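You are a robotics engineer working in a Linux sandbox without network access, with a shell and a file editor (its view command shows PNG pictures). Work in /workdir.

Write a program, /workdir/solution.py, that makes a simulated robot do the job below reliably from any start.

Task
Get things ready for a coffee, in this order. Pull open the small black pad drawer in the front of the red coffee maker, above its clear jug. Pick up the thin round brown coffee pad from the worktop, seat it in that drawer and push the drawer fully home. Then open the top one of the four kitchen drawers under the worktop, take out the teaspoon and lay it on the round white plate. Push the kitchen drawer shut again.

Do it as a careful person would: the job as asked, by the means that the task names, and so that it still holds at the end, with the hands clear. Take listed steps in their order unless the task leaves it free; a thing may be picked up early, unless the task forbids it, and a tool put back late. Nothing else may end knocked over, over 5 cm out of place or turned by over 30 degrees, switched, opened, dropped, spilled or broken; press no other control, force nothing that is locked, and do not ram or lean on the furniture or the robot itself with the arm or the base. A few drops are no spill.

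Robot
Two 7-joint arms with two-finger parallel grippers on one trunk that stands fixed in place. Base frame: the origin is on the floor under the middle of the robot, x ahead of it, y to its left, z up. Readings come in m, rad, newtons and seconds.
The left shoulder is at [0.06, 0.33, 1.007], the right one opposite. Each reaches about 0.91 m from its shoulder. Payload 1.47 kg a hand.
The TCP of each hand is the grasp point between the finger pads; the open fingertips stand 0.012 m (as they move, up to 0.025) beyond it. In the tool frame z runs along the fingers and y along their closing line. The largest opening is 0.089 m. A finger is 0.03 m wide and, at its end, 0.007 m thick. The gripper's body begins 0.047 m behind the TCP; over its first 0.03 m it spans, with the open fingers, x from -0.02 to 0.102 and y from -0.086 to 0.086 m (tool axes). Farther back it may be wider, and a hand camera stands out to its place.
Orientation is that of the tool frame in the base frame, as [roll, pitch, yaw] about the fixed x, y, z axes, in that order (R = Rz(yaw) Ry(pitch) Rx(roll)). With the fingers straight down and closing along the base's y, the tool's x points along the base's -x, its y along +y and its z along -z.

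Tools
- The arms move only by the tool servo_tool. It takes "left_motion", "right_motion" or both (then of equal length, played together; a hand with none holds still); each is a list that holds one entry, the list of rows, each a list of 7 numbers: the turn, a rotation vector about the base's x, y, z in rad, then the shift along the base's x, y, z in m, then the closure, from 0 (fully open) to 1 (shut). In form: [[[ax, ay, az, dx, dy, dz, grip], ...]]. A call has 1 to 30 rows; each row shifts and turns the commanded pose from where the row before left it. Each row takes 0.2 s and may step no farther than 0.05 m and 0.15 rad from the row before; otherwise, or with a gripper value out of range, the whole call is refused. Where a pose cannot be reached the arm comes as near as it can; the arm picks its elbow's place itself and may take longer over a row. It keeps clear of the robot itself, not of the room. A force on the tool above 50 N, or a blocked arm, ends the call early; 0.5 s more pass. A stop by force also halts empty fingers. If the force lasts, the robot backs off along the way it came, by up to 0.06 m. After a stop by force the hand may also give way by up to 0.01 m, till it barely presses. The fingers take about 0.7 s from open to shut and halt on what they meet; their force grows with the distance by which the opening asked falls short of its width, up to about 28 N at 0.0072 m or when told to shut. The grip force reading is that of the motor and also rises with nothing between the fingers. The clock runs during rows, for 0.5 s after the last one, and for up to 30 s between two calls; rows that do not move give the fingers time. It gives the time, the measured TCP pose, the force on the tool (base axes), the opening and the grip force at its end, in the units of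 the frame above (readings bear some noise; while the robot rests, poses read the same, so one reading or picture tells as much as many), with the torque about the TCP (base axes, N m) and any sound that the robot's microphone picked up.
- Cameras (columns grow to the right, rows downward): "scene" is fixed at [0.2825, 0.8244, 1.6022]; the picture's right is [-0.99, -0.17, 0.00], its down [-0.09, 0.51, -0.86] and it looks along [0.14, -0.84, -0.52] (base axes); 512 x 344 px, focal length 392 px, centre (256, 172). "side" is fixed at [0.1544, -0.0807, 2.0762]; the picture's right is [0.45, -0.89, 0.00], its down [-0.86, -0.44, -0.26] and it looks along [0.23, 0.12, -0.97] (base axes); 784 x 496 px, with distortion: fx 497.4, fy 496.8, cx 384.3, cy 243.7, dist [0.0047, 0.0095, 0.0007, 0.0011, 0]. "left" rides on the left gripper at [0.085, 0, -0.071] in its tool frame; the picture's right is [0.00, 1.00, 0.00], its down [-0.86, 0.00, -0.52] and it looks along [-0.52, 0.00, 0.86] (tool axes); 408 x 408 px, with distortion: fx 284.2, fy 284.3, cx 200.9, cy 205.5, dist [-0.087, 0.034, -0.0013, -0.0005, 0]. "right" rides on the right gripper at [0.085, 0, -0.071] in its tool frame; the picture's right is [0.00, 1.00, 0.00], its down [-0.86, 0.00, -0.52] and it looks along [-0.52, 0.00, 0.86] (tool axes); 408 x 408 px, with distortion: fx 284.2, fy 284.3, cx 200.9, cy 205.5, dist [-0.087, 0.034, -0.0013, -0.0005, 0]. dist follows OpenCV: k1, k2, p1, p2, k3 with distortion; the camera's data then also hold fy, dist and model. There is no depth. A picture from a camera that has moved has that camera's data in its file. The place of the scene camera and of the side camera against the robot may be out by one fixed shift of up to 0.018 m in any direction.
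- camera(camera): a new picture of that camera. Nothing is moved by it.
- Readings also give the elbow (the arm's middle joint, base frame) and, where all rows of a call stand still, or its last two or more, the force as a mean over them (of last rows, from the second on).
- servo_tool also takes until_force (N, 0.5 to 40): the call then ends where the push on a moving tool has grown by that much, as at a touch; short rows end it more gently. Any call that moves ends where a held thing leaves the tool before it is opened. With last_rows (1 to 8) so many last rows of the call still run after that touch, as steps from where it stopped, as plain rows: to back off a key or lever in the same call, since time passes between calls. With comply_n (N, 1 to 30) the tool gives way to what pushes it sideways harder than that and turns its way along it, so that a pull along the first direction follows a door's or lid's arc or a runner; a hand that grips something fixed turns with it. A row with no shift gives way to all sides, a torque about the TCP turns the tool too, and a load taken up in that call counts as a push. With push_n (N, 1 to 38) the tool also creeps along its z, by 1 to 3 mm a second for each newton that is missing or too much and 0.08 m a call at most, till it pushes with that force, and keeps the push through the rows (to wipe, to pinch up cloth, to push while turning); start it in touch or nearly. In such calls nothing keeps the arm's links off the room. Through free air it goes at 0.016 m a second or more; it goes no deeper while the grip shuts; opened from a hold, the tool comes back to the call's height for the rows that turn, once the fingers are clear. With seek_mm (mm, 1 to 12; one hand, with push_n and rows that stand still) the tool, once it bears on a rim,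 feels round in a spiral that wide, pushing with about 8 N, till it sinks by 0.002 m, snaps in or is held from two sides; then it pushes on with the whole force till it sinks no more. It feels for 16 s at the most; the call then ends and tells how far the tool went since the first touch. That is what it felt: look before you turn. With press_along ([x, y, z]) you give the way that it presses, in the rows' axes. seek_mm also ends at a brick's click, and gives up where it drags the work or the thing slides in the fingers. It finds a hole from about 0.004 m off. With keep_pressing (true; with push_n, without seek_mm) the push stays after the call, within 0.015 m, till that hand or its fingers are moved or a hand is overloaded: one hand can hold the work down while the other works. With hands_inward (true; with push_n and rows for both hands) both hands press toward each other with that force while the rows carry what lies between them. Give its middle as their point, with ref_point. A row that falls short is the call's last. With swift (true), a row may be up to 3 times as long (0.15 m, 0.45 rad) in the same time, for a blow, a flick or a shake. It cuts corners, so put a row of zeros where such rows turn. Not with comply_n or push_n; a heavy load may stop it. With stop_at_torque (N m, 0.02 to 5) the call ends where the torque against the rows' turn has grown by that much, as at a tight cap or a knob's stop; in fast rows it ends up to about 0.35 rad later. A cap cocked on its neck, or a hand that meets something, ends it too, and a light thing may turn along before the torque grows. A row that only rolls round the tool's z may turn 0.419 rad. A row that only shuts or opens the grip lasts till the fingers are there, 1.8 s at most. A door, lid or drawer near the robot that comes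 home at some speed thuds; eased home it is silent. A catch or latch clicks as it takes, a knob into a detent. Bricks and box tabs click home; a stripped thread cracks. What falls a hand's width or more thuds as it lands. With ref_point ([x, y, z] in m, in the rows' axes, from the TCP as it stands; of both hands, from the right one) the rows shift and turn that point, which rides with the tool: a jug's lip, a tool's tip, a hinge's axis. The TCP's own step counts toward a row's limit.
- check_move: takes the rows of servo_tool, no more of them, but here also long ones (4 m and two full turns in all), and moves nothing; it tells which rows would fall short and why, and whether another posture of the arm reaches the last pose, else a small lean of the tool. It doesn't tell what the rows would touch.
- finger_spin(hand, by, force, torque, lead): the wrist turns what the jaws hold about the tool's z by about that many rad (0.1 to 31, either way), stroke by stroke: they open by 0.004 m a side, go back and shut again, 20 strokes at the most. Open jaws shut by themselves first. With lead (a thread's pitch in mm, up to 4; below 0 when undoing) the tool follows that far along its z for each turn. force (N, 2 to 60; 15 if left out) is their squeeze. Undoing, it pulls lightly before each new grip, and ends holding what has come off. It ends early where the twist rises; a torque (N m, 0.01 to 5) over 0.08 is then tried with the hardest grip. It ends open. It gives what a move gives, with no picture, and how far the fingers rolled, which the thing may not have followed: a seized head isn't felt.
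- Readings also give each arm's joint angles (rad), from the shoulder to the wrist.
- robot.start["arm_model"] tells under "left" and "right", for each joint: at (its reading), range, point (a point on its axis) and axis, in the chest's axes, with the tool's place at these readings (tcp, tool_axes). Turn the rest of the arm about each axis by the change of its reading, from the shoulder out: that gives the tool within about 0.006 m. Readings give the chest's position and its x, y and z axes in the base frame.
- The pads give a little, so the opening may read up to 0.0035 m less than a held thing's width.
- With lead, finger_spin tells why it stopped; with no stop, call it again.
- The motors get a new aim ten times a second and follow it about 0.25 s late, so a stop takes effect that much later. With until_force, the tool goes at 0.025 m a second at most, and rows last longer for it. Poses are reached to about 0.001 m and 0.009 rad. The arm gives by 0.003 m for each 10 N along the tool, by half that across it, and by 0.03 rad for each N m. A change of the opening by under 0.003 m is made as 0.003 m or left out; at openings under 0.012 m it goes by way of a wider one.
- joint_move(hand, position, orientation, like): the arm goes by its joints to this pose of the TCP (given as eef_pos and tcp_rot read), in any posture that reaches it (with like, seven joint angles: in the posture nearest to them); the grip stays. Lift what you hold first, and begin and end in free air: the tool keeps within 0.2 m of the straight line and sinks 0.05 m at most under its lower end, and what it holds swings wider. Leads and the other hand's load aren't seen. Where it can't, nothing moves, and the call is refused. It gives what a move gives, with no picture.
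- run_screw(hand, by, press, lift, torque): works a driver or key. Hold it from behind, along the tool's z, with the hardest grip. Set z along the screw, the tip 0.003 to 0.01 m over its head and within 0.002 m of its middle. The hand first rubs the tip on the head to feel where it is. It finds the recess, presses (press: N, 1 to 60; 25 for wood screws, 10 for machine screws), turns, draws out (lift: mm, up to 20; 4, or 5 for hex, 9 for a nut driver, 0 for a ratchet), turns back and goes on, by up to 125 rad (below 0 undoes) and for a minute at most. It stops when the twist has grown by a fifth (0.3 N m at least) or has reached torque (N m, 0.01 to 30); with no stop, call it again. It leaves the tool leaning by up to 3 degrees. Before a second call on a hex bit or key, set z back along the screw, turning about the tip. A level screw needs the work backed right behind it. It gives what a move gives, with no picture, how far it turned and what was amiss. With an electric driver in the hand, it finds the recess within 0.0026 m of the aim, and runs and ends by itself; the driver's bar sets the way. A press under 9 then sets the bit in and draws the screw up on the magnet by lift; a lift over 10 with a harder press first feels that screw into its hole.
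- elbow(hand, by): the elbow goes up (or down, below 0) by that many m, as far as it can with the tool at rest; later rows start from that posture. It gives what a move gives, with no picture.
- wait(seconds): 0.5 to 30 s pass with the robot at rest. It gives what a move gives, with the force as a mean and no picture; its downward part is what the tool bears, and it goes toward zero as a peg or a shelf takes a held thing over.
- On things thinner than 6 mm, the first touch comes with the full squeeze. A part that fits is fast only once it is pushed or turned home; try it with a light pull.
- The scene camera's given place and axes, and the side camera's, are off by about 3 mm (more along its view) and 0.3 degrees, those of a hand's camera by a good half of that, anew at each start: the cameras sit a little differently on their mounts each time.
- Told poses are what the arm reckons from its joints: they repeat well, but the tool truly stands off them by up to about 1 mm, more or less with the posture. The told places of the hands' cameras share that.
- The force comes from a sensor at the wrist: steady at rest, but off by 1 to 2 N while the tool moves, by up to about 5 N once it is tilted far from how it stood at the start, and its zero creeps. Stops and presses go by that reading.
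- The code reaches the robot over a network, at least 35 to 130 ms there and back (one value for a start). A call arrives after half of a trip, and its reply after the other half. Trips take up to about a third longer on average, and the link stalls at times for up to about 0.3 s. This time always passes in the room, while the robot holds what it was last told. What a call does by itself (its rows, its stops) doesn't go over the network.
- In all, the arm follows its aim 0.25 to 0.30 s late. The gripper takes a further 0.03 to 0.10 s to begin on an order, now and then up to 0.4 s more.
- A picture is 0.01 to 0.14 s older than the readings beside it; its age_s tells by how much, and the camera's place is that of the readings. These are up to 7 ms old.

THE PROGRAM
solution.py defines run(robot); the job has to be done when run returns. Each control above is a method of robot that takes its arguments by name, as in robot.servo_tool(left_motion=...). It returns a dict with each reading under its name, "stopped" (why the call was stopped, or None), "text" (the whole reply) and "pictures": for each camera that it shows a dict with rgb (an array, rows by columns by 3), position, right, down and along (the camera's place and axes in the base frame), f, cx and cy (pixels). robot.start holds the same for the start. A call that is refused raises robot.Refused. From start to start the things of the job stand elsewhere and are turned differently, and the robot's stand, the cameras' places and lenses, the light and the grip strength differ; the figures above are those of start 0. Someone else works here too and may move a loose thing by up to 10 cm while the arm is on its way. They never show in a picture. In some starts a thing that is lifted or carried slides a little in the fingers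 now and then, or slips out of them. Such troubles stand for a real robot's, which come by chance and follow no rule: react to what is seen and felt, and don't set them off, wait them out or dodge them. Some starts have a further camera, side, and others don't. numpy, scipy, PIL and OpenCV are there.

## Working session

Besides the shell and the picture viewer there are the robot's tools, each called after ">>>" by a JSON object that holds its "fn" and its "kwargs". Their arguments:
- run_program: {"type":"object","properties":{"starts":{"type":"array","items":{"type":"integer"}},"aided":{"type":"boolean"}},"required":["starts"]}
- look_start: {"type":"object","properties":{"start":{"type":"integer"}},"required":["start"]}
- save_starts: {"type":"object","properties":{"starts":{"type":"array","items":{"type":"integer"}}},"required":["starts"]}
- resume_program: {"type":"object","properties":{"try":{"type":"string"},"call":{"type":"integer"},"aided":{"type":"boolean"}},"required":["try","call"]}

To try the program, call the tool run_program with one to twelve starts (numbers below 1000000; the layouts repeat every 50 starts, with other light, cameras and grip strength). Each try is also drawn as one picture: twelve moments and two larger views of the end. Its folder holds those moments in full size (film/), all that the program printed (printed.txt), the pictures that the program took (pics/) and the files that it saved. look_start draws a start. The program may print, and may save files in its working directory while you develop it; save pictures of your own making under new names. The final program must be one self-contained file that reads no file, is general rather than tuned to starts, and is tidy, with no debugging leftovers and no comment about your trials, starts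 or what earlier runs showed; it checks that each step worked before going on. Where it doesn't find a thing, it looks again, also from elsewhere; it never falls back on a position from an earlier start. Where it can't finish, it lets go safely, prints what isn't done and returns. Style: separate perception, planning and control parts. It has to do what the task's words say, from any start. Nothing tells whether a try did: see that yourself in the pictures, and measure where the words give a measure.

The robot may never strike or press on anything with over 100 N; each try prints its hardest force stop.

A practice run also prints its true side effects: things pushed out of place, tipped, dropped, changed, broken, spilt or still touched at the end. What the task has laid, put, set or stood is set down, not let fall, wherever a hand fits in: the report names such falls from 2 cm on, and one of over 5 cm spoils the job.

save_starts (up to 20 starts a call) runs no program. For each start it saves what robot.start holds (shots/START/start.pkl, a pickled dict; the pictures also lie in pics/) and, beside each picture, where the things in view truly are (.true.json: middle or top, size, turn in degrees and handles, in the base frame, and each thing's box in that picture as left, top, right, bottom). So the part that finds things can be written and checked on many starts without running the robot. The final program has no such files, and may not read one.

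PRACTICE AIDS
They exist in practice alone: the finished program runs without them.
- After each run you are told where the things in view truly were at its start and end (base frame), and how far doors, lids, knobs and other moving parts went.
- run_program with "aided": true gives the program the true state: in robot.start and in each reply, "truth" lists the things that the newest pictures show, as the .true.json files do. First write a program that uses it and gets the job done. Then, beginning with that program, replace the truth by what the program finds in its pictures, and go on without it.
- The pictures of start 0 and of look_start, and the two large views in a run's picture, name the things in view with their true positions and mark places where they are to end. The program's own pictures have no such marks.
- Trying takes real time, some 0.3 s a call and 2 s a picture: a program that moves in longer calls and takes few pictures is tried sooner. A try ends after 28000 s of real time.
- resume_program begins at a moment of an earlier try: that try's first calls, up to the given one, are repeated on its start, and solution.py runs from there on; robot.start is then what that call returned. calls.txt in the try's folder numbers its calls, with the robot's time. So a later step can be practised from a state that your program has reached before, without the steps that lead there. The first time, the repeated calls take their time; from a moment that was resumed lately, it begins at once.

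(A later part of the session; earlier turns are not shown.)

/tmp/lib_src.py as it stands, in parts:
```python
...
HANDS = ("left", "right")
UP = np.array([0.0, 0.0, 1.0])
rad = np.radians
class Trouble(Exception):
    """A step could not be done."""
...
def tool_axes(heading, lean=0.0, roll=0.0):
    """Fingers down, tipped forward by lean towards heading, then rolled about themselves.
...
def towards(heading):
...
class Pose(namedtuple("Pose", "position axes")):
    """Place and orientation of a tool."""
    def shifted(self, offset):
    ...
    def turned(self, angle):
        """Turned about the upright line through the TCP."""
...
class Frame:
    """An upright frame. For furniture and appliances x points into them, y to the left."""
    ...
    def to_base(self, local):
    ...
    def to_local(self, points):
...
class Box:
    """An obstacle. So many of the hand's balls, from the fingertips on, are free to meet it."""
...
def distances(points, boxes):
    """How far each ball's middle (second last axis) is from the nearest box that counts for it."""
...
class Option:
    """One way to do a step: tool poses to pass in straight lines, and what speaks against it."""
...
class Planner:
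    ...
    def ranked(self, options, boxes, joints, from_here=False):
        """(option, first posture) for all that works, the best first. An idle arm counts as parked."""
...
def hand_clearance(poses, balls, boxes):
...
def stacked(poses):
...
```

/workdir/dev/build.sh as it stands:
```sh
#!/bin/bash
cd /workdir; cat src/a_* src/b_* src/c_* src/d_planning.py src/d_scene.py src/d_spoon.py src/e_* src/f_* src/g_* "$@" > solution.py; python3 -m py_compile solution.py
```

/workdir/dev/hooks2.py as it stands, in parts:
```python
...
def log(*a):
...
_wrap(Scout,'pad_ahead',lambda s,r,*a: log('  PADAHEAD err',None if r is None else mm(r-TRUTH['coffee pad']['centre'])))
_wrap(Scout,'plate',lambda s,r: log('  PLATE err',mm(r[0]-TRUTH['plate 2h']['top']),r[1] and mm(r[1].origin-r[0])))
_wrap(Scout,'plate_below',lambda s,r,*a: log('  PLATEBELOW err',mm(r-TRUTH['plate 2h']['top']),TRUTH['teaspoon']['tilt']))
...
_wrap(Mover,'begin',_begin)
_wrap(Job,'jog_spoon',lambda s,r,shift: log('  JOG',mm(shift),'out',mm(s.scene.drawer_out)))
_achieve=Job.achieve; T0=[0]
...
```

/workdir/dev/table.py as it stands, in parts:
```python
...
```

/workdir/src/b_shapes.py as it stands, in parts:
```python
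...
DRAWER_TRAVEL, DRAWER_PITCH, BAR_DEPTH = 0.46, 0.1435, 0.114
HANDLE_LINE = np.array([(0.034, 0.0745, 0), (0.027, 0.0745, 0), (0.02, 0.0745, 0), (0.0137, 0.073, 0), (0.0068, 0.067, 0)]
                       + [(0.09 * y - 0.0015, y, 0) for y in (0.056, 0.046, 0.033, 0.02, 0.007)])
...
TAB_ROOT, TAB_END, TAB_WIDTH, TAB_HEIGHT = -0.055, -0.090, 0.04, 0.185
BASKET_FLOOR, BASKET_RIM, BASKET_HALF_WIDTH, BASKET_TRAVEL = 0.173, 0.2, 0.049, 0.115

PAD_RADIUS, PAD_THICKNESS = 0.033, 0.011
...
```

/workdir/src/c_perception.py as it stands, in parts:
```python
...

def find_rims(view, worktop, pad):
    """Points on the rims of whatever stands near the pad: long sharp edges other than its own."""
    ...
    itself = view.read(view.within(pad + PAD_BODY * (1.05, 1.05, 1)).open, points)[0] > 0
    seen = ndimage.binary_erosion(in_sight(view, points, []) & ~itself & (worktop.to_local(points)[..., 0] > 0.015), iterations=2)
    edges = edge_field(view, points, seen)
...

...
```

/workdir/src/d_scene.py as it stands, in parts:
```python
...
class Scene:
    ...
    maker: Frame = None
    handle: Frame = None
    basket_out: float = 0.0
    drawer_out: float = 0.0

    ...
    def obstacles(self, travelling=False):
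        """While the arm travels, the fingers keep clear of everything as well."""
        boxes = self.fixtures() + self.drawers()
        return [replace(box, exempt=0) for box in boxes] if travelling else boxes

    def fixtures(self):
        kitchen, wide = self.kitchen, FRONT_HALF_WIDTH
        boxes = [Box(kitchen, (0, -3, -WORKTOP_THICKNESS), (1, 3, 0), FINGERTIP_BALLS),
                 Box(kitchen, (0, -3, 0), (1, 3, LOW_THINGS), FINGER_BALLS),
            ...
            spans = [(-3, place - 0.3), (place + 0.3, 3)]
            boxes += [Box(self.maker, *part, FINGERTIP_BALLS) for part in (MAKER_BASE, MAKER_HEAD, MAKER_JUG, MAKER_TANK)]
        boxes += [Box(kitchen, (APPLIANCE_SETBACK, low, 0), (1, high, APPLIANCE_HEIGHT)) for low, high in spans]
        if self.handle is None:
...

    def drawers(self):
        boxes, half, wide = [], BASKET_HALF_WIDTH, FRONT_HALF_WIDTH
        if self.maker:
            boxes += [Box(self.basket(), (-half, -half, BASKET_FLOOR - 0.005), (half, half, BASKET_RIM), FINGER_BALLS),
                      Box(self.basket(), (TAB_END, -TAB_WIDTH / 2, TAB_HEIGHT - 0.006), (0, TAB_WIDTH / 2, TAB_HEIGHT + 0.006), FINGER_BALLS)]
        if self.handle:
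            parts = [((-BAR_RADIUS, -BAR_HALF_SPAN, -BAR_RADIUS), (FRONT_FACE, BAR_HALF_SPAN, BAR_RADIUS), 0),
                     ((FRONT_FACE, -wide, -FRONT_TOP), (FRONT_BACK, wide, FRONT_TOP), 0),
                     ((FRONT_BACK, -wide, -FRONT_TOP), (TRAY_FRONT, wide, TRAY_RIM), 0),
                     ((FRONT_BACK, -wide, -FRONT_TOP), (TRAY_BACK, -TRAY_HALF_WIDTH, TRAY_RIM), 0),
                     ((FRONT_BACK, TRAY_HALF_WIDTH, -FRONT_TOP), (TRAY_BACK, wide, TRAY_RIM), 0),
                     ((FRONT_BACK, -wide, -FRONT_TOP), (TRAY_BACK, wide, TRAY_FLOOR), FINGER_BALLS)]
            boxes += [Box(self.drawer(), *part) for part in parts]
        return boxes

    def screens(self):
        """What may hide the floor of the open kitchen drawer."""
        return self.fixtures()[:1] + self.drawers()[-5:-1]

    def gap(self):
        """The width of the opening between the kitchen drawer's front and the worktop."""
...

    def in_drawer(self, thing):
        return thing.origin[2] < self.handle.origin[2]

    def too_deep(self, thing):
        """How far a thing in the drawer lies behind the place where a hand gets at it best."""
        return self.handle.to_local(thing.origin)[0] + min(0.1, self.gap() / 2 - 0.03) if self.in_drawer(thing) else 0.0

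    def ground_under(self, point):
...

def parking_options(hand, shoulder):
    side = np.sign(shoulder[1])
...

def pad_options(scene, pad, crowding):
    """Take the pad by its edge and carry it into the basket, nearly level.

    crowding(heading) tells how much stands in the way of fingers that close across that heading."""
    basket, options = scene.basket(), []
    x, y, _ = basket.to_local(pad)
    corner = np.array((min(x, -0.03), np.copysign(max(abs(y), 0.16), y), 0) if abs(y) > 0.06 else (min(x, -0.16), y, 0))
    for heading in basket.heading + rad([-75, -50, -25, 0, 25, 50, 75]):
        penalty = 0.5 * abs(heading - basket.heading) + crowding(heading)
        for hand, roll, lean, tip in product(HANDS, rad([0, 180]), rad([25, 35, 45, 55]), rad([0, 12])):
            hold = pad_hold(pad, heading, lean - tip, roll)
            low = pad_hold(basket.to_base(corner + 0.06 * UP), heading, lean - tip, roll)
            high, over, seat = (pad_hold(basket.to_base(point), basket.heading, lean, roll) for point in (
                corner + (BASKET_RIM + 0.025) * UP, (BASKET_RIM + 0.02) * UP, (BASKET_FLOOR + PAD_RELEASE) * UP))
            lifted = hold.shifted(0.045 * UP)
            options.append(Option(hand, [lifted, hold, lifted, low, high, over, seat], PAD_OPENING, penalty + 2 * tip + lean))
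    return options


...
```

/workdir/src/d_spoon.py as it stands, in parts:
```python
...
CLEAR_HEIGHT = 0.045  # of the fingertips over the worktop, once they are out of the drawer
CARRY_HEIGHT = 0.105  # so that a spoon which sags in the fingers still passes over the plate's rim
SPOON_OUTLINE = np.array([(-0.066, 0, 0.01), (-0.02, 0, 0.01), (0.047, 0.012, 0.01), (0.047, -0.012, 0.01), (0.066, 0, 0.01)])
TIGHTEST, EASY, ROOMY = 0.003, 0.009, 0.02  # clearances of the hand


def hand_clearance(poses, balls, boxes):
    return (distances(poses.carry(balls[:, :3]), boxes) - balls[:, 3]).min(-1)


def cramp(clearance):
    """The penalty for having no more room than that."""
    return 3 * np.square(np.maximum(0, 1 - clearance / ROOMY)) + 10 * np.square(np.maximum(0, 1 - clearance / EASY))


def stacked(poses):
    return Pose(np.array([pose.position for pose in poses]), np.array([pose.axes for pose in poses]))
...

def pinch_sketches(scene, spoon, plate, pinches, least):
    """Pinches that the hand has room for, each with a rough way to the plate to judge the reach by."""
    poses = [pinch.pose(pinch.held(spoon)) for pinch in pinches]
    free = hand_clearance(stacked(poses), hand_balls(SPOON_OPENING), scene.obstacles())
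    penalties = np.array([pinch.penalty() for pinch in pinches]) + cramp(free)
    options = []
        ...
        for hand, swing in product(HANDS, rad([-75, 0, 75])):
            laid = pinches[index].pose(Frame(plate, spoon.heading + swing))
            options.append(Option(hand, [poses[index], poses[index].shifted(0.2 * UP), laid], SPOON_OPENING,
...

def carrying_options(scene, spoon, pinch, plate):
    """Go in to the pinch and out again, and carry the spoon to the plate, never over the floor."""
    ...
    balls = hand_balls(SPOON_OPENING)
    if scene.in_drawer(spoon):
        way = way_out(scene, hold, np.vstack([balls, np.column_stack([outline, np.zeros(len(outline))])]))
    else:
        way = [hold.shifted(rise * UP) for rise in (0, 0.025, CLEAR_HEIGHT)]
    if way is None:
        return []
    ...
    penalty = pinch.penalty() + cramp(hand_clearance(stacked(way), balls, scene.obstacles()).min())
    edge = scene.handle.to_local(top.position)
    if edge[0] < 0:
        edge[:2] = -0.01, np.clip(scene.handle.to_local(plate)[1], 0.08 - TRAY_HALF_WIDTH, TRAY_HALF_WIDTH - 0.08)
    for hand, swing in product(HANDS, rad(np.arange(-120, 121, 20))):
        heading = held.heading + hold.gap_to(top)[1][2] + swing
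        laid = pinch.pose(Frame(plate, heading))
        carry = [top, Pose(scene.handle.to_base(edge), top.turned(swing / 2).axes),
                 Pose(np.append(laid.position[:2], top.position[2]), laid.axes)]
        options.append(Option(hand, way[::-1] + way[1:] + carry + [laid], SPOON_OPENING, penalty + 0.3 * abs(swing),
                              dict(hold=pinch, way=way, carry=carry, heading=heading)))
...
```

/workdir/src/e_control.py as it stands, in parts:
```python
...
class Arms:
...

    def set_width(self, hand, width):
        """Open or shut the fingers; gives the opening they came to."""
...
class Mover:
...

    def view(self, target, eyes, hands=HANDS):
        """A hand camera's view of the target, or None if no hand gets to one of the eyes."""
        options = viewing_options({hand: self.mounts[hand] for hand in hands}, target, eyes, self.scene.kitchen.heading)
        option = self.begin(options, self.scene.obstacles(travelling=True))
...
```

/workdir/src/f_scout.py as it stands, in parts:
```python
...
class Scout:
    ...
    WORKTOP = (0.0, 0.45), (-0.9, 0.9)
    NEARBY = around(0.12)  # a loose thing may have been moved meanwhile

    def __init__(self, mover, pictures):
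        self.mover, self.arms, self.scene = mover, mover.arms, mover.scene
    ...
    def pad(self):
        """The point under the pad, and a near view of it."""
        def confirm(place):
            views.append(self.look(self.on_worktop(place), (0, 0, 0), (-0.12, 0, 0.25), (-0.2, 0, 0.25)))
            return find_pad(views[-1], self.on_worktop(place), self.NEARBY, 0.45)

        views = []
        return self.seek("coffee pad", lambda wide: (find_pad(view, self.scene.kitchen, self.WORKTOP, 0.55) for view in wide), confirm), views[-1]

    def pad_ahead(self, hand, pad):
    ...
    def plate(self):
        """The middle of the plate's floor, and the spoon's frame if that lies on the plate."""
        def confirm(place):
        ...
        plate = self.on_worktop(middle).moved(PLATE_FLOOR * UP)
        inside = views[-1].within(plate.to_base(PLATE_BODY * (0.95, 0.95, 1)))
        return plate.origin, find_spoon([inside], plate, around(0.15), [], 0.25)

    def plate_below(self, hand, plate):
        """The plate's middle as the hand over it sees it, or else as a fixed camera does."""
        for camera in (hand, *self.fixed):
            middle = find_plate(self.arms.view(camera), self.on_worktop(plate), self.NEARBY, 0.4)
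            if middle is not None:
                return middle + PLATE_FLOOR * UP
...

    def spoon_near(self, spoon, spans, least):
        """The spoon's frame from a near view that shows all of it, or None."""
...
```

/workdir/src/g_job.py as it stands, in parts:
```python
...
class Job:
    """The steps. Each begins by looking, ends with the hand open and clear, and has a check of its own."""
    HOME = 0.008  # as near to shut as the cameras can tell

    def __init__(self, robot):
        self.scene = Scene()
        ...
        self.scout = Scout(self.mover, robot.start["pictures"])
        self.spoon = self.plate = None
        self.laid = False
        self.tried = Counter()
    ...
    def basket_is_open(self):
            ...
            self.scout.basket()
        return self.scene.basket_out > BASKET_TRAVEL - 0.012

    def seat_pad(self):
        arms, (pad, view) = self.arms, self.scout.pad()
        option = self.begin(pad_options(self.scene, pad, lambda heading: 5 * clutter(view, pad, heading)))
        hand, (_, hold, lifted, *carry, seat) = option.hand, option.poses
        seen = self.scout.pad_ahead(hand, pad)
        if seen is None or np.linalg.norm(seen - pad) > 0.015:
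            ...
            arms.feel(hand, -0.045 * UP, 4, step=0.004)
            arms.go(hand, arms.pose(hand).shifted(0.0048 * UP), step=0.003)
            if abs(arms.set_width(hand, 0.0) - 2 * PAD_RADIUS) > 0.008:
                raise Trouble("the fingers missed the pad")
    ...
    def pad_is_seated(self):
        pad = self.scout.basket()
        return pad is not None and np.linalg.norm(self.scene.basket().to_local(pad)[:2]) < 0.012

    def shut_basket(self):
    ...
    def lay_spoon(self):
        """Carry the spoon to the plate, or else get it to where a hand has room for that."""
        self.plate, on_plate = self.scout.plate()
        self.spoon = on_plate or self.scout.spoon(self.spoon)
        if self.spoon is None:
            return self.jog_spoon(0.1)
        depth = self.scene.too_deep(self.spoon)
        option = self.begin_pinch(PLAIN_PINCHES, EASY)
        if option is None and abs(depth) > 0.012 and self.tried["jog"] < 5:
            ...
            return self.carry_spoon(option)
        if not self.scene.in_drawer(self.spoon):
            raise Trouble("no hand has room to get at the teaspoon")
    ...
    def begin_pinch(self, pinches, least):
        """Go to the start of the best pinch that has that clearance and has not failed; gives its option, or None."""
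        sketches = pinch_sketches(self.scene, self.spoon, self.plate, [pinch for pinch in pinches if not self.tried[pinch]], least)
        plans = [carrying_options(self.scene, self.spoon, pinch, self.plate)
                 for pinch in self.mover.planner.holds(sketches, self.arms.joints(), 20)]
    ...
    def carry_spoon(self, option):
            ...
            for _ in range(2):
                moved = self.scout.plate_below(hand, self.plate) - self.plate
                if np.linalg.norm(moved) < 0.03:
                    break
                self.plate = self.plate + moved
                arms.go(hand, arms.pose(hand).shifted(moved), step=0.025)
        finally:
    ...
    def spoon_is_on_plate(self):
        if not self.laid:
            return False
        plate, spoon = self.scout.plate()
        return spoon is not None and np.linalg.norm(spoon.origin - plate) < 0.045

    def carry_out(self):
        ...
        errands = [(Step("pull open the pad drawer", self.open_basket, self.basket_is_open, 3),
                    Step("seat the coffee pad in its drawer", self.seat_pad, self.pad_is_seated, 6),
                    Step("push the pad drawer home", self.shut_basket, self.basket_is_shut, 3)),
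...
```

```bash
cd /workdir/dev && python3 - <<'E'
from ed import edit
# ---- scene
edit('src/d_scene.py',
'''    handle: Frame = None
    basket_out''','''    handle: Frame = None
    plate: np.ndarray = None  # the middle of its floor
    basket_out''',
'''    def fixtures(self):
        kitchen, wide = self.kitchen, FRONT_HALF_WIDTH
''','''    def fixtures(self):
        kitchen, wide = self.kitchen, FRONT_HALF_WIDTH
''',
'''            boxes += [Box(self.maker, *part, FINGERTIP_BALLS) for part in (MAKER_BASE, MAKER_HEAD, MAKER_JUG, MAKER_TANK)]
''','''            boxes += self.maker_boxes()
''',
'''    def drawers(self):
        boxes, half, wide = [], BASKET_HALF_WIDTH, FRONT_HALF_WIDTH
        if self.maker:
            boxes += [Box(self.basket(), (-half, -half, BASKET_FLOOR - 0.005), (half, half, BASKET_RIM), FINGER_BALLS),
                      Box(self.basket(), (TAB_END, -TAB_WIDTH / 2, TAB_HEIGHT - 0.006), (0, TAB_WIDTH / 2, TAB_HEIGHT + 0.006), FINGER_BALLS)]
        if self.handle:
            parts = [((-BAR_RADIUS, -BAR_HALF_SPAN, -BAR_RADIUS), (FRONT_FACE, BAR_HALF_SPAN, BAR_RADIUS), 0),
                     ((FRONT_FACE, -wide, -FRONT_TOP), (FRONT_BACK, wide, FRONT_TOP), 0),
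                     ((FRONT_BACK, -wide, -FRONT_TOP), (TRAY_FRONT, wide, TRAY_RIM), 0),
                     ((FRONT_BACK, -wide, -FRONT_TOP), (TRAY_BACK, -TRAY_HALF_WIDTH, TRAY_RIM), 0),
                     ((FRONT_BACK, TRAY_HALF_WIDTH, -FRONT_TOP), (TRAY_BACK, wide, TRAY_RIM), 0),
                     ((FRONT_BACK, -wide, -FRONT_TOP), (TRAY_BACK, wide, TRAY_FLOOR), FINGER_BALLS)]
            boxes += [Box(self.drawer(), *part) for part in parts]
        return boxes

    def screens(self):
        """What may hide the floor of the open kitchen drawer."""
        return self.fixtures()[:1] + self.drawers()[-5:-1]
''','''    def maker_boxes(self):
        return [Box(self.maker, *part, FINGERTIP_BALLS) for part in (MAKER_BASE, MAKER_HEAD, MAKER_JUG, MAKER_TANK)]

    def basket_boxes(self):
        return [Box(self.basket(), *part, FINGER_BALLS) for part in (BASKET_BOWL, BASKET_TAB)] if self.maker else []

    def drawer_boxes(self):
        if self.handle is None:
            return []
        return [Box(self.drawer(), *part) for part in (DRAWER_BAR, *DRAWER_WALLS)] + [Box(self.drawer(), *DRAWER_BOTTOM, FINGER_BALLS)]

    def plate_boxes(self):
        half = np.array([PLATE_RADIUS, PLATE_RADIUS * np.tan(rad(15)), PLATE_RIM - PLATE_FLOOR])
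        return [Box(Frame(self.plate, heading), -half, half) for heading in rad(np.arange(0, 180, 30))]

    def screens(self, point):
        """What may hide things that lie near the point, in the drawer or on the worktop."""
        if self.in_drawer(point):
            return self.fixtures()[:1] + [Box(self.drawer(), *wall) for wall in DRAWER_WALLS]
        return self.maker_boxes() + self.basket_boxes() + self.beside(point)

    def beside(self, point):
        """The plate as an obstacle, if the point lies beside it on the worktop."""
        if self.plate is None or self.in_drawer(point) or np.linalg.norm(point - self.plate) < 0.8 * PLATE_RADIUS:
            return []
        return self.plate_boxes()

    def spans(self, point, reach):
        """The ranges of x and y, from the point, that the drawer's floor or the worktop has within reach of it."""
        if self.in_drawer(point):
            x, y, _ = self.drawer().to_local(point)
            spans = (TRAY_FRONT - x, TRAY_BACK - x), (-TRAY_HALF_WIDTH - y, TRAY_HALF_WIDTH - y)
        else:
            spans = (-self.kitchen.to_local(point)[0], 1), (-1, 1)
        return [(max(low + 0.005, -reach), min(high - 0.005, reach)) for low, high in spans]
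''',
'''        boxes = self.fixtures() + self.drawers()
''','''        boxes = self.fixtures() + self.basket_boxes() + self.drawer_boxes()
''',
'''    def in_drawer(self, thing):
        return thing.origin[2] < self.handle.origin[2]

    def too_deep(self, thing):
        """How far a thing in the drawer lies behind the place where a hand gets at it best."""
        return self.handle.to_local(thing.origin)[0] + min(0.1, self.gap() / 2 - 0.03) if self.in_drawer(thing) else 0.0
''','''    def in_drawer(self, point):
        return point[2] < self.kitchen.origin[2] - WORKTOP_THICKNESS

    def too_deep(self, point):
        """How far a point in the drawer lies behind the place where a hand gets at it best."""
        return self.handle.to_local(point)[0] + min(0.1, self.gap() / 2 - 0.03) if self.in_drawer(point) else 0.0
''',
'''def pad_options(scene, pad, crowding):
    """Take the pad by its edge and carry it into the basket, nearly level.

    crowding(heading) tells how much stands in the way of fingers that close across that heading."""
    basket, options = scene.basket(), []
    x, y, _ = basket.to_local(pad)
    corner = np.array((min(x, -0.03), np.copysign(max(abs(y), 0.16), y), 0) if abs(y) > 0.06 else (min(x, -0.16), y, 0))
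    for heading in basket.heading + rad([-75, -50, -25, 0, 25, 50, 75]):
        penalty = 0.5 * abs(heading - basket.heading) + crowding(heading)
        for hand, roll, lean, tip in product(HANDS, rad([0, 180]), rad([25, 35, 45, 55]), rad([0, 12])):
            hold = pad_hold(pad, heading, lean - tip, roll)
            low = pad_hold(basket.to_base(corner + 0.06 * UP), heading, lean - tip, roll)
            high, over, seat = (pad_hold(basket.to_base(point), basket.heading, lean, roll) for point in (
                corner + (BASKET_RIM + 0.025) * UP, (BASKET_RIM + 0.02) * UP, (BASKET_FLOOR + PAD_RELEASE) * UP))
            lifted = hold.shifted(0.045 * UP)
            options.append(Option(hand, [lifted, hold, lifted, low, high, over, seat], PAD_OPENING, penalty + 2 * tip + lean))
    return options
''','''def finger_room(hold, rims):
    """How far fingers that shut on the pad in this pose stay from low things with these points on their rims."""
    balls = np.vstack([hand_balls(width)[:FINGER_BALLS] for width in (2 * PAD_RADIUS, PAD_OPENING)])
    ways = hold.carry(balls[:, :3])[:, None] - rims
    return (np.linalg.norm(np.maximum(ways, (-np.inf, -np.inf, 0)), axis=-1) - balls[:, 3:]).min(initial=1.0)


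def pad_options(scene, pad, rims):
    """Take the pad by its edge, and carry it up beside the basket and into it, nearly level."""
    basket, options = scene.basket(), []
    x, y, _ = basket.to_local(pad)
    corner = np.array((min(x, -0.03), np.copysign(max(abs(y), 0.16), y), 0))
    for swing, roll, lean, tip in product(rad(np.arange(-90, 91, 22.5)), rad([0, 180]), rad([25, 35, 45, 55]), rad([0, 12])):
        hold, low = (pad_hold(point, basket.heading + swing, lean - tip, roll) for point in (pad, basket.to_base(corner + 0.06 * UP)))
        high, over, seat = (pad_hold(basket.to_base(point), basket.heading, lean, roll) for point in (
            corner + (BASKET_RIM + 0.025) * UP, (BASKET_RIM + 0.02) * UP, (BASKET_FLOOR + PAD_RELEASE) * UP))
        lifted, room = hold.shifted(0.045 * UP), finger_room(hold, rims)
        if room > TIGHTEST:
            options += [Option(hand, [lifted, hold, lifted, low, high, over, seat], PAD_OPENING,
                               0.5 * abs(swing) + 2 * tip + lean + cramp(room)) for hand in HANDS]
    return options


def roomy_place(scene, pad, rims):
    """The nearest place on the worktop that the pad can slide to and has room round it, or as good a one as there is."""
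    places = grid(Frame(pad, scene.kitchen.heading), *2 * [np.arange(-0.1, 0.101, 0.01)]).reshape(-1, 3)
    ways = pad + np.linspace(0, 1, 6)[:, None, None] * (places - pad)
    room = np.linalg.norm((ways[:, :, None] - rims[::10])[..., :2], axis=-1).min(-1, initial=0.08)
    room[-1] = np.minimum(room[-1], 1.2 * scene.kitchen.to_local(places)[:, 0])
    room[-1] = np.minimum(room[-1], distances(places + BASKET_FLOOR * UP, scene.basket_boxes() + scene.maker_boxes()))
    worth = room[-1] - 0.2 * np.linalg.norm(places - pad, axis=1) - (room[:-1].min(0) < min(room[0, 0], PAD_RADIUS + 0.005))
    return places[worth.argmax()]


def dragging_options(scene, pad, goal):
    """Put the shut fingers on top of the pad and slide it to the goal."""
    options = []
    for hand, swing, lean, roll in product(HANDS, rad([-45, 0, 45]), rad([15, 35, 55]), rad([0, 180])):
        axes = tool_axes(scene.kitchen.heading + swing, lean, roll)
        ahead = FINGER_HALF_WIDTH * np.cos(lean) * towards(scene.kitchen.heading + swing)
        first, last = (tips_at(point + ahead + (PAD_THICKNESS + lowest_corner(axes, 0)) * UP, axes, 0.0) for point in (pad, goal))
        options.append(Option(hand, [first.shifted(0.05 * UP), first, last, last.shifted(0.04 * UP)], 0.0, abs(swing) + lean))
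    return options
''',
'''def parking_options(''','''TIGHTEST, EASY, ROOMY = 0.003, 0.009, 0.02  # clearances of the hand


def cramp(clearance):
    """The penalty for having no more room than that."""
    return 3 * np.square(np.maximum(0, 1 - clearance / ROOMY)) + 10 * np.square(np.maximum(0, 1 - clearance / EASY))


def parking_options(''')
edit('src/b_shapes.py',
'''HANDLE_LINE = np.array(''','''DRAWER_BAR = (-BAR_RADIUS, -BAR_HALF_SPAN, -BAR_RADIUS), (FRONT_FACE, BAR_HALF_SPAN, BAR_RADIUS)
DRAWER_WALLS = [((FRONT_FACE, -FRONT_HALF_WIDTH, -FRONT_TOP), (FRONT_BACK, FRONT_HALF_WIDTH, FRONT_TOP)),
                ((FRONT_BACK, -FRONT_HALF_WIDTH, -FRONT_TOP), (TRAY_FRONT, FRONT_HALF_WIDTH, TRAY_RIM)),
                ((FRONT_BACK, -FRONT_HALF_WIDTH, -FRONT_TOP), (TRAY_BACK, -TRAY_HALF_WIDTH, TRAY_RIM)),
                ((FRONT_BACK, TRAY_HALF_WIDTH, -FRONT_TOP), (TRAY_BACK, FRONT_HALF_WIDTH, TRAY_RIM))]
DRAWER_BOTTOM = (FRONT_BACK, -FRONT_HALF_WIDTH, -FRONT_TOP), (TRAY_BACK, FRONT_HALF_WIDTH, TRAY_FLOOR)
HANDLE_LINE = np.array(''',
'''BASKET_FLOOR, BASKET_RIM, BASKET_HALF_WIDTH, BASKET_TRAVEL = 0.173, 0.2, 0.049, 0.115
''','''BASKET_FLOOR, BASKET_RIM, BASKET_TRAVEL = 0.173, 0.2, 0.115
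BASKET_BOWL = (-0.049, -0.049, BASKET_FLOOR - 0.005), (0.049, 0.049, BASKET_RIM)
BASKET_TAB = (TAB_END, -TAB_WIDTH / 2, TAB_HEIGHT - 0.006), (0.0, TAB_WIDTH / 2, TAB_HEIGHT + 0.006)
''')
# ---- spoon planning
edit('src/d_spoon.py',
'''CARRY_HEIGHT = 0.105 ''','''CARRY_HEIGHT = 0.085 ''',
'''TIGHTEST, EASY, ROOMY = 0.003, 0.009, 0.02  # clearances of the hand
''','''LANE = TRAY_HALF_WIDTH - 0.08  # no farther from the drawer's middle does the spoon cross the worktop's edge
''',
'''def cramp(clearance):
    """The penalty for having no more room than that."""
    return 3 * np.square(np.maximum(0, 1 - clearance / ROOMY)) + 10 * np.square(np.maximum(0, 1 - clearance / EASY))


''','',
'''def pinch_sketches(scene, spoon, plate, pinches, least):''','''def pinch_sketches(scene, spoon, pinches, least):''',
'''hand_balls(SPOON_OPENING), scene.obstacles())
    penalties''','''hand_balls(SPOON_OPENING), scene.obstacles() + scene.beside(spoon.origin))
    penalties''',
'''Frame(plate, spoon.heading + swing))''','''Frame(scene.plate, spoon.heading + swing))''',
'''def carrying_options(scene, spoon, pinch, plate):''','''def carrying_options(scene, spoon, pinch):''',
'''    if scene.in_drawer(spoon):
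        way = way_out(scene, hold, np.vstack([balls, np.column_stack([outline, np.zeros(len(outline))])]))
    else:
        way = [hold.shifted(rise * UP) for rise in (0, 0.025, CLEAR_HEIGHT)]
''','''    if scene.in_drawer(spoon.origin):
        way = way_out(scene, hold, np.vstack([balls, np.column_stack([outline, np.zeros(len(outline))])]))
    else:
        way = [hold.shifted(rise * UP) for rise in (0, 0.025, CLEAR_HEIGHT)]
''',
'''    edge = scene.handle.to_local(top.position)
    if edge[0] < 0:
        edge[:2] = -0.01, np.clip(scene.handle.to_local(plate)[1], 0.08 - TRAY_HALF_WIDTH, TRAY_HALF_WIDTH - 0.08)
''','''    x, _, z = scene.handle.to_local(top.position)
    lane = np.clip(scene.handle.to_local(scene.plate)[1], -LANE, LANE)
    crossing = scene.handle.to_base([(-0.04, lane, z), (0.06, lane, z)]) if x < 0 else []
''',
'''        laid = pinch.pose(Frame(plate, heading))
        carry = [top, Pose(scene.handle.to_base(edge), top.turned(swing / 2).axes),
                 Pose(np.append(laid.position[:2], top.position[2]), laid.axes)]
''','''        laid = pinch.pose(Frame(scene.plate, heading))
        stops = [top.position, *crossing, np.append(laid.position[:2], top.position[2])]
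        carry = [Pose(stop, top.axes).turned(angle) for stop, angle in zip(stops, np.linspace(0, swing, len(stops)))]
''')
# ---- control
edit('src/e_control.py',
'''    def set_width(self, hand, width):''','''    def drag(self, hand, way):
        """Come down on what lies under the fingers, and slide it along the way under a light push."""
        if not self.feel(hand, -0.065 * UP, 2.5, step=0.003):
            raise Trouble("the fingers found nothing to slide")
        self.line(hand, self.pose(hand), push_n=3, press_along=(-UP).tolist())
        self.line(hand, self.pose(hand).shifted(way), step=0.003, push_n=3, press_along=(-UP).tolist())

    def set_width(self, hand, width):''',
'''    def view(self, target, eyes, hands=HANDS):''','''    def view(self, target, eyes):''',
'''viewing_options({hand: self.mounts[hand] for hand in hands}, target''','''viewing_options(self.mounts, target''')
# ---- scout
s=open('/workdir/src/f_scout.py').read()
a=s.index('    def spoon_near(')
s=s[:a]+'''    def spoon_near(self, spoon, least):
        """The spoon's frame from a near view that would show all of it if it lay there, or None."""
        place, screens = Frame(spoon.origin, self.scene.kitchen.heading), self.scene.screens(spoon.origin)
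        with suppress(Trouble):
            view = self.look(place, (0, 0, 0), *clear_eyes(place, spoon.to_base(SPOON_OUTLINE), screens))
            return find_spoon([view], place, self.scene.spans(place.origin, 0.15), screens, least)
        return None

    def glimpses(self, expected):
        """Frames at which the spoon may lie: where it is expected, on the drawer's floor, and on its way to the plate."""
        scene = self.scene
        yield expected
        floor = scene.handle.moved(TRAY_FLOOR * UP)
        front = max(-0.27, TRAY_FRONT - scene.drawer_out)
        for middle, height in ((front / 2 + 0.02, 0.337), (0.12, 0.2)):
            with suppress(Trouble):
                views = [self.look(floor, (middle, y, 0), (front, y, height), (front + 0.05, y, height)) for y in (-0.11, 0.11)]
                yield find_spoon(views, floor, scene.spans(floor.origin, 1.0), scene.screens(floor.origin), self.HINT)
        for aside in (0.12, -0.12) if expected else ():
            y = scene.kitchen.to_local(scene.plate)[1] + aside
            yield self.spoon_near(scene.kitchen.moved((0.1, y, 0)), self.HINT)

    def spoon(self, expected):
        """The spoon's frame, or None."""
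        for place in filter(None, self.glimpses(expected)):
            spoon = self.spoon_near(place, self.SURE)
            if spoon:
                return spoon
        return None
'''
open('/workdir/src/f_scout.py','w').write(s)
edit('src/f_scout.py',
'''    NEARBY = around(0.12)  # a loose thing may have been moved meanwhile
''','''    NEARBY = around(0.12)  # a loose thing may have been moved meanwhile
    HINT, SURE = 0.11, 0.21  # scores of a match with the spoon's shape
''',
'''        """The point under the pad, and a near view of it."""
        def confirm(place):
            views.append(self.look(self.on_worktop(place), (0, 0, 0), (-0.12, 0, 0.25), (-0.2, 0, 0.25)))
            return find_pad(views[-1], self.on_worktop(place), self.NEARBY, 0.45)

        views = []
        return self.seek("coffee pad", lambda wide: (find_pad(view, self.scene.kitchen, self.WORKTOP, 0.55) for view in wide), confirm), views[-1]
''','''        """The point under the pad, and points on the rims of the things round it."""
        def confirm(point):
            place = self.on_worktop(point)
            views.append(self.look(place, (0, 0, 0), *clear_eyes(place, place.to_base(PAD_BODY), self.scene.screens(place.origin))))
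            return find_pad(views[-1], place, self.NEARBY, 0.45)

        views, kitchen = [], self.scene.kitchen
        pad = self.seek("coffee pad", lambda wide: (find_pad(view, kitchen, self.WORKTOP, 0.55) for view in wide), confirm)
        return pad, find_rims(views[-1], kitchen, pad, self.scene.basket_boxes())
''',
'''        """The middle of the plate's floor, and the spoon's frame if that lies on the plate."""''','''        """Find the plate; gives the spoon's frame if that lies on it."""''',
'''        inside = views[-1].within(plate.to_base(PLATE_BODY * (0.95, 0.95, 1)))
        return plate.origin, find_spoon([inside], plate, around(0.15), [], 0.25)

    def plate_below(self, hand, plate):
        """The plate's middle as the hand over it sees it, or else as a fixed camera does."""
        for camera in (hand, *self.fixed):
            middle = find_plate(self.arms.view(camera), self.on_worktop(plate), self.NEARBY, 0.4)
''','''        self.scene.plate = plate.origin
        return find_spoon([views[-1].within(plate.to_base(PLATE_BODY * (0.95, 0.95, 1)))], plate, around(0.15), [], self.SURE)

    def plate_below(self, hand):
        """The plate's middle as the hand over it sees it, or else as a fixed camera does."""
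        for camera in (hand, *self.fixed):
            middle = find_plate(self.arms.view(camera), self.on_worktop(self.scene.plate), self.NEARBY, 0.4)
''')
edit('src/c_perception.py','''def find_rims(view, worktop, pad):''','''def find_rims(view, worktop, pad, screens):''','in_sight(view, points, []) & ~itself','in_sight(view, points, screens) & ~itself')
# ---- job
edit('src/g_job.py',
'''        self.spoon = self.plate = None
''','''        self.spoon = self.pad_in_basket = None
''',
'''        arms, (pad, view) = self.arms, self.scout.pad()
        option = self.begin(pad_options(self.scene, pad, lambda heading: 5 * clutter(view, pad, heading)))
        hand, (_, hold, lifted, *carry, seat) = option.hand, option.poses
''','''        """Carry the pad into the basket, or else slide it: to where the fingers have room, or into its seat."""
        if self.pad_in_basket is not None:
            self.tried["nudge"] += 1
            return self.slide_pad(self.pad_in_basket, self.scene.basket().to_base(BASKET_FLOOR * UP))
        pad, rims = self.scout.pad()
        if option := self.mover.begin(pad_options(self.scene, pad, rims)):
            return self.carry_pad(option, pad)
        self.slide_pad(pad, roomy_place(self.scene, pad, rims))

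    def slide_pad(self, pad, goal):
        hand = self.begin(dragging_options(self.scene, pad, goal)).hand
        try:
            self.arms.drag(hand, goal - pad)
        finally:
            self.arms.go(hand, self.arms.pose(hand).shifted(0.04 * UP), step=0.01)

    def carry_pad(self, option, pad):
        arms, hand, (_, hold, lifted, *carry, seat) = self.arms, option.hand, option.poses
''',
'''            arms.go(hand, arms.pose(hand).shifted(0.0048 * UP), step=0.003)
''','''            if arms.pose(hand).position[2] > hold.position[2] + 0.007:
                raise Trouble("the fingers came down on something")
            arms.go(hand, arms.pose(hand).shifted(0.0048 * UP), step=0.003)
''',
'''        pad = self.scout.basket()
        return pad is not None and np.linalg.norm(self.scene.basket().to_local(pad)[:2]) < 0.012
''','''        """Whether the pad lies in the basket's middle or, once nudged, at least on its floor."""
        pad = self.pad_in_basket = self.scout.basket()
        play = 0.015 if self.tried["nudge"] else 0.008
        return pad is not None and np.abs(self.scene.basket().to_local(pad)[:2]).max() < play
''',
'''        self.plate, on_plate = self.scout.plate()
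        self.spoon = on_plate or self.scout.spoon(self.spoon)
        if self.spoon is None:
            return self.jog_spoon(0.1)
        depth = self.scene.too_deep(self.spoon)
''','''        self.spoon = self.scout.plate() or self.scout.spoon(self.spoon)
        if self.spoon is None:
            return self.jog_spoon(0.1)
        depth = self.scene.too_deep(self.spoon.origin)
''',
'''self.scene.in_drawer(self.spoon):''','''self.scene.in_drawer(self.spoon.origin):''',
'''pinch_sketches(self.scene, self.spoon, self.plate, [''','''pinch_sketches(self.scene, self.spoon, [''',
'''self.spoon, pinch, self.plate)''','''self.spoon, pinch)''',
'''                moved = self.scout.plate_below(hand, self.plate) - self.plate
''','''                moved = self.scout.plate_below(hand) - self.scene.plate
''',
'''                self.plate = self.plate + moved
''','''                self.scene.plate = self.scene.plate + moved
''',
'''        if not self.laid:
            return False
        plate, spoon = self.scout.plate()
        return spoon is not None and np.linalg.norm(spoon.origin - plate) < 0.045
''','''        spoon = self.laid and self.scout.plate()
        return bool(spoon) and np.linalg.norm(spoon.origin - self.scene.plate) < 0.045
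''')
edit('dev/hooks2.py',
'''log('  PLATE err',mm(r[0]-TRUTH['plate 2h']['top']),r[1] and mm(r[1].origin-r[0])))''','''log('  PLATE err',mm(s.scene.plate-TRUTH['plate 2h']['top']),r and mm(r.origin-s.scene.plate)))''',
'''_wrap(Job,'jog_spoon',''','''_wrap(Job,'slide_pad',lambda s,r,pad,goal: log('  SLIDEPAD',mm(s.scene.kitchen.to_local(pad)),mm(goal-pad)))
_find_spoon=find_spoon
def find_spoon(views,support,spans,screens,least):
    m=max([(match_spoon(v,support,spans,screens) or (0,))[0] for v in views]); log('    score',round(float(m),2),'least',least)
    return _find_spoon(views,support,spans,screens,least)
_wrap(Job,'jog_spoon',''')
E
grep -n "BASKET_HALF_WIDTH\|self\.plate\b\|tray_spans\|\.drawers()" ../src/* ; cat > padmap.py <<'E'
from sp import *
def rims_of(sc,T):
    P=np.array(T['plate 2h']['top'])*(1,1,0)+(0,0,0.93); pts=[P+0.1*towards(a) for a in np.arange(0,6.28,0.015)]
    def rect(lo,hi):
        c=[(lo[0],lo[1]),(hi[0],lo[1]),(hi[0],hi[1]),(lo[0],hi[1]),(lo[0],lo[1])]
        return [sc.maker.to_base((*p,0.02)) for a,b in zip(c,c[1:]) for p in np.linspace(a,b,120)]
    return np.array(pts+rect((-0.265,0.2),(-0.085,0.31))+rect(*MAKER_BASE))
for n in map(int,sys.argv[1:]):
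    sc,M,plate=setup(n); sc.drawer_out=0; sc.basket_out=0.113; H=sc.handle; sc.handle=None; R=rims_of(sc,TR.truth(n)); print(n,'plate',mm(sc.maker.to_local(plate)))
    for x in np.arange(-0.05,-0.27,-0.035):
        row=''
        for y in np.arange(0.23,-0.04,-0.033):
            p=sc.maker.to_base((x,y,0)); near=R[np.linalg.norm(R-p,axis=1)<0.14]
            if np.linalg.norm((R-p)[:,:2],axis=1).min()<0.033 or (x>-0.1 and y<0.08) or (y>0.2 and x<-0.085) or np.linalg.norm((p-plate)[:2])<0.1: row+='   ###     '; continue
            r=M.planner.ranked(pad_options(sc,p,near),sc.obstacles(),M.arms.joints())
            if r: row+=' %s%4.1f     '%(r[0][0].hand[0],r[0][0].penalty); continue
            g=roomy_place(sc,p,near); r=M.planner.ranked(dragging_options(sc,p,g),sc.obstacles(),M.arms.joints()); d=sc.maker.to_local(g)-(x,y,0)
            row+=' %s(%3d,%3d) '%('d' if r else 'X',round(100*d[0]),round(100*d[1]))
        print('%5.2f'%x,row,flush=True)
E
time python3 padmap.py 12 9
```

```text
../src/d_scene.py:52:        return [Box(Frame(self.plate, heading), -half, half) for heading in rad(np.arange(0, 180, 30))]
../src/d_scene.py:62:        if self.plate is None or self.in_drawer(point) or np.linalg.norm(point - self.plate) < 0.8 * PLATE_RADIUS:
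12 plate [-208, -243, 5]
-0.05  d(  5,  0)  l 0.7      l 0.7      l 3.6        ###        ###        ###        ###        ###     
-0.09    ###        ###      l 1.2      l 1.0        ###        ###        ###        ###        ###     
-0.12    ###        ###      l 4.4      l 1.0      l 0.8      d( -2,  6)  X(-10, -1)  X(-10, -1)  X(-10, -1) 
-0.16    ###        ###      l 1.8      l 0.8      l 0.6      d( -5,  5)  X( -4,  9)  X( -7, 10)  X( -8, -4) 
-0.19    ###        ###      l 1.4      l 0.9      r 0.6      r 0.6      r 0.8      r 0.8      r 0.8     
-0.23    ###        ###      l 1.4      r 0.8      r 0.4      r 0.4      r 0.4      r 0.4      r 0.4     
-0.26    ###        ###      r 1.2      r 0.7      r 0.4      r 0.4      r 0.4      r 0.4      r 0.4     
9 plate [-175, -170, 5]
-0.05  d(  5,  0)  l 1.3      l 1.0      l 3.6        ###        ###        ###        ###        ###     
-0.09    ###        ###      l 1.8      l 1.2        ###        ###        ###        ###        ###     
-0.12    ###        ###      d( -2, -4)  r 0.9      r 0.8      d( -2,  6)  X(-10, -1)  X(-10, 10)  X(-10, 10) 
-0.16    ###        ###      d( -2, -4)  r 0.8      r 0.6      d( -5,  5)  X( -4,  9)  X( -7, 10)  X( -9, 10) 
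-0.19    ###        ###      l 2.0      r 0.9      r 0.6      r 0.6      r 0.8      r 0.9      d( -6,  0) 
-0.23    ###        ###      r 1.8      r 0.8      r 0.4      r 0.4      r 0.4      r 0.8      r 1.2     
-0.26    ###        ###      r 1.2      r 0.7      r 0.4      r 0.4      r 0.6      r 0.6      r 0.7     
real	5m9.566s
user	4m52.776s
sys	0m15.902s
```

```bash
cd /workdir/dev && grep -c "" ../src/* | tr '\n' ' ' && sed -i 's/^for n in map(int,sys.argv\[1:\]):/for n in map(int,sys.argv[1:] if __name__=="__main__" else []):/' padmap.py && cat > t.py <<'E'
from padmap import *
sc,M,plate=setup(12); sc.drawer_out=0; sc.basket_out=0.113; sc.handle=None; R=rims_of(sc,TR.truth(12))
B=hand_balls(0.0)
for x,y in ((-0.12,0.03),(-0.12,0),(-0.16,0.03),(-0.16,0)):
    p=sc.maker.to_base((x,y,0)); print(x,y)
    for roll in (0,180):
      for swing in (-90,-45,0):
        row=[]
        for lean in (15,25,35,45,55,65,75):
            axes=tool_axes(sc.kitchen.heading+rad(swing),rad(lean),rad(roll))
            ahead=FINGER_HALF_WIDTH*np.cos(rad(lean))*towards(sc.kitchen.heading+rad(swing))
            f=tips_at(p+ahead+(PAD_THICKNESS+lowest_corner(axes,0))*UP,axes,0.0)
            row.append(mm(hand_clearance(stacked([f,f.shifted(0.02*UP)]),B,sc.obstacles()).min()))
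        print('   roll',roll,'swing',swing,row)
E
python3 t.py
```

```text
../src/a_geometry.py:138 ../src/b_shapes.py:113 ../src/c_perception.py:422 ../src/d_planning.py:177 ../src/d_scene.py:240 ../src/d_spoon.py:118 ../src/e_control.py:211 ../src/f_scout.py:178 ../src/g_job.py:276 -0.12 0.03
   roll 0 swing -90 [-29, -19, -12, -18, -26, -29, -52]
   roll 0 swing -45 [-35, -23, -14, -18, -26, -29, -52]
   roll 0 swing 0 [-42, -31, -26, -18, -26, -29, -52]
   roll 180 swing -90 [-32, -27, -32, -30, -9, -27, -39]
   roll 180 swing -45 [-36, -25, -32, -30, -16, -14, -21]
   roll 180 swing 0 [-42, -30, -32, -30, -31, -14, -21]
-0.12 0
   roll 0 swing -90 [-42, -30, -29, -24, -26, -29, -52]
   roll 0 swing -45 [-42, -36, -21, -18, -26, -29, -52]
   roll 0 swing 0 [-42, -42, -27, -18, -26, -29, -52]
   roll 180 swing -90 [-42, -31, -32, -30, -32, -14, -21]
   roll 180 swing -45 [-42, -36, -32, -30, -32, -21, -21]
   roll 180 swing 0 [-42, -42, -32, -30, -31, -14, -21]
-0.16 0.03
   roll 0 swing -90 [-29, -19, -6, -18, -26, -29, -52]
   roll 0 swing -45 [-21, -16, -2, -18, -26, -29, -52]
   roll 0 swing 0 [-30, -23, -8, -18, -16, -29, -41]
   roll 180 swing -90 [-32, -18, -21, -18, -9, -14, -21]
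   roll 180 swing -45 [-25, -25, -32, -18, -3, -14, -21]
   roll 180 swing 0 [-29, -25, -32, -18, -6, -14, -14]
-0.16 0
   roll 0 swing -90 [-42, -30, -20, -18, -26, -29, -52]
   roll 0 swing -45 [-33, -24, -12, -18, -26, -29, -52]
   roll 0 swing 0 [-33, -23, -12, -18, -16, -29, -41]
   roll 180 swing -90 [-42, -31, -18, -21, -18, -14, -21]
   roll 180 swing -45 [-35, -25, -32, -21, -17, -14, -21]
   roll 180 swing 0 [-33, -25, -32, -21, -21, -14, -14]
```

```bash
cd /workdir/dev && python3 - <<'E'
from ed import edit
edit('src/g_job.py',
'''        if self.pad_in_basket is not None:
            self.tried["nudge"] += 1
            return self.slide_pad(self.pad_in_basket, self.scene.basket().to_base(BASKET_FLOOR * UP))
        pad, rims = self.scout.pad()
        if option := self.mover.begin(pad_options(self.scene, pad, rims)):
            return self.carry_pad(option, pad)
        self.slide_pad(pad, roomy_place(self.scene, pad, rims))
''','''        scene = self.scene
        if scene.basket_out < self.OUT:
            return self.open_basket()
        if self.pad_in_basket is not None:
            self.tried["nudge"] += 1
            return self.slide_pad(self.pad_in_basket, scene.basket().to_base(BASKET_FLOOR * UP))
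        pad, rims = self.scout.pad()
        if option := self.mover.begin(pad_options(scene, pad, rims)):
            return self.carry_pad(option, pad)
        goal = roomy_place(scene, pad, rims)
        if scene.under_basket(pad):
            self.shut_basket()
        self.slide_pad(pad, goal)
''',
'''        return self.scene.basket_out > BASKET_TRAVEL - 0.012
''','''        return self.scene.basket_out >= self.OUT
''',
'''    HOME = 0.008  # as near to shut as the cameras can tell
''','''    HOME = 0.008  # as near to shut as the cameras can tell
    OUT = BASKET_TRAVEL - 0.012
''',
'self.pad_is_seated, 6)','self.pad_is_seated, 9)')
edit('src/d_scene.py','''    def gap(self):''','''    def under_basket(self, point):
        x, y, _ = self.basket().to_local(point)
        return x > TAB_END and abs(y) < 0.1

    def gap(self):''')
open('/workdir/dev/inject.py','a').write('''
_carry_out=Job.carry_out
def _co(self):
    f=_take('put')
    if f:
        self.scout.worktop(); self.scout.maker(); pad,_=self.scout.pad(); self.slide_pad(pad,self.scene.maker.to_base((*f[1],0)))
    if _take('padonly'):
        for st in (Step("open", self.open_basket, self.basket_is_open, 3),Step("seat", self.seat_pad, self.pad_is_seated, 9),Step("shut", self.shut_basket, self.basket_is_shut, 3)): self.achieve(st)
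        return []
    return _carry_out(self)
Job.carry_out=_co
''')
open('/workdir/dev/table.py','w').write('''
P=('padonly',0)
TABLE={12:[P,('put',(-0.13,0.02))],13:[P,('put',(-0.17,0.165))],15:[P,('pad',2.7)],17:[P,('pad',2.8)],18:[P,('pad',2.6)],21:[P,('put',(-0.112,0.1))]}
''')
E
./build.sh dev/hooks2.py dev/table.py dev/inject.py
```

```text
(no output)
```

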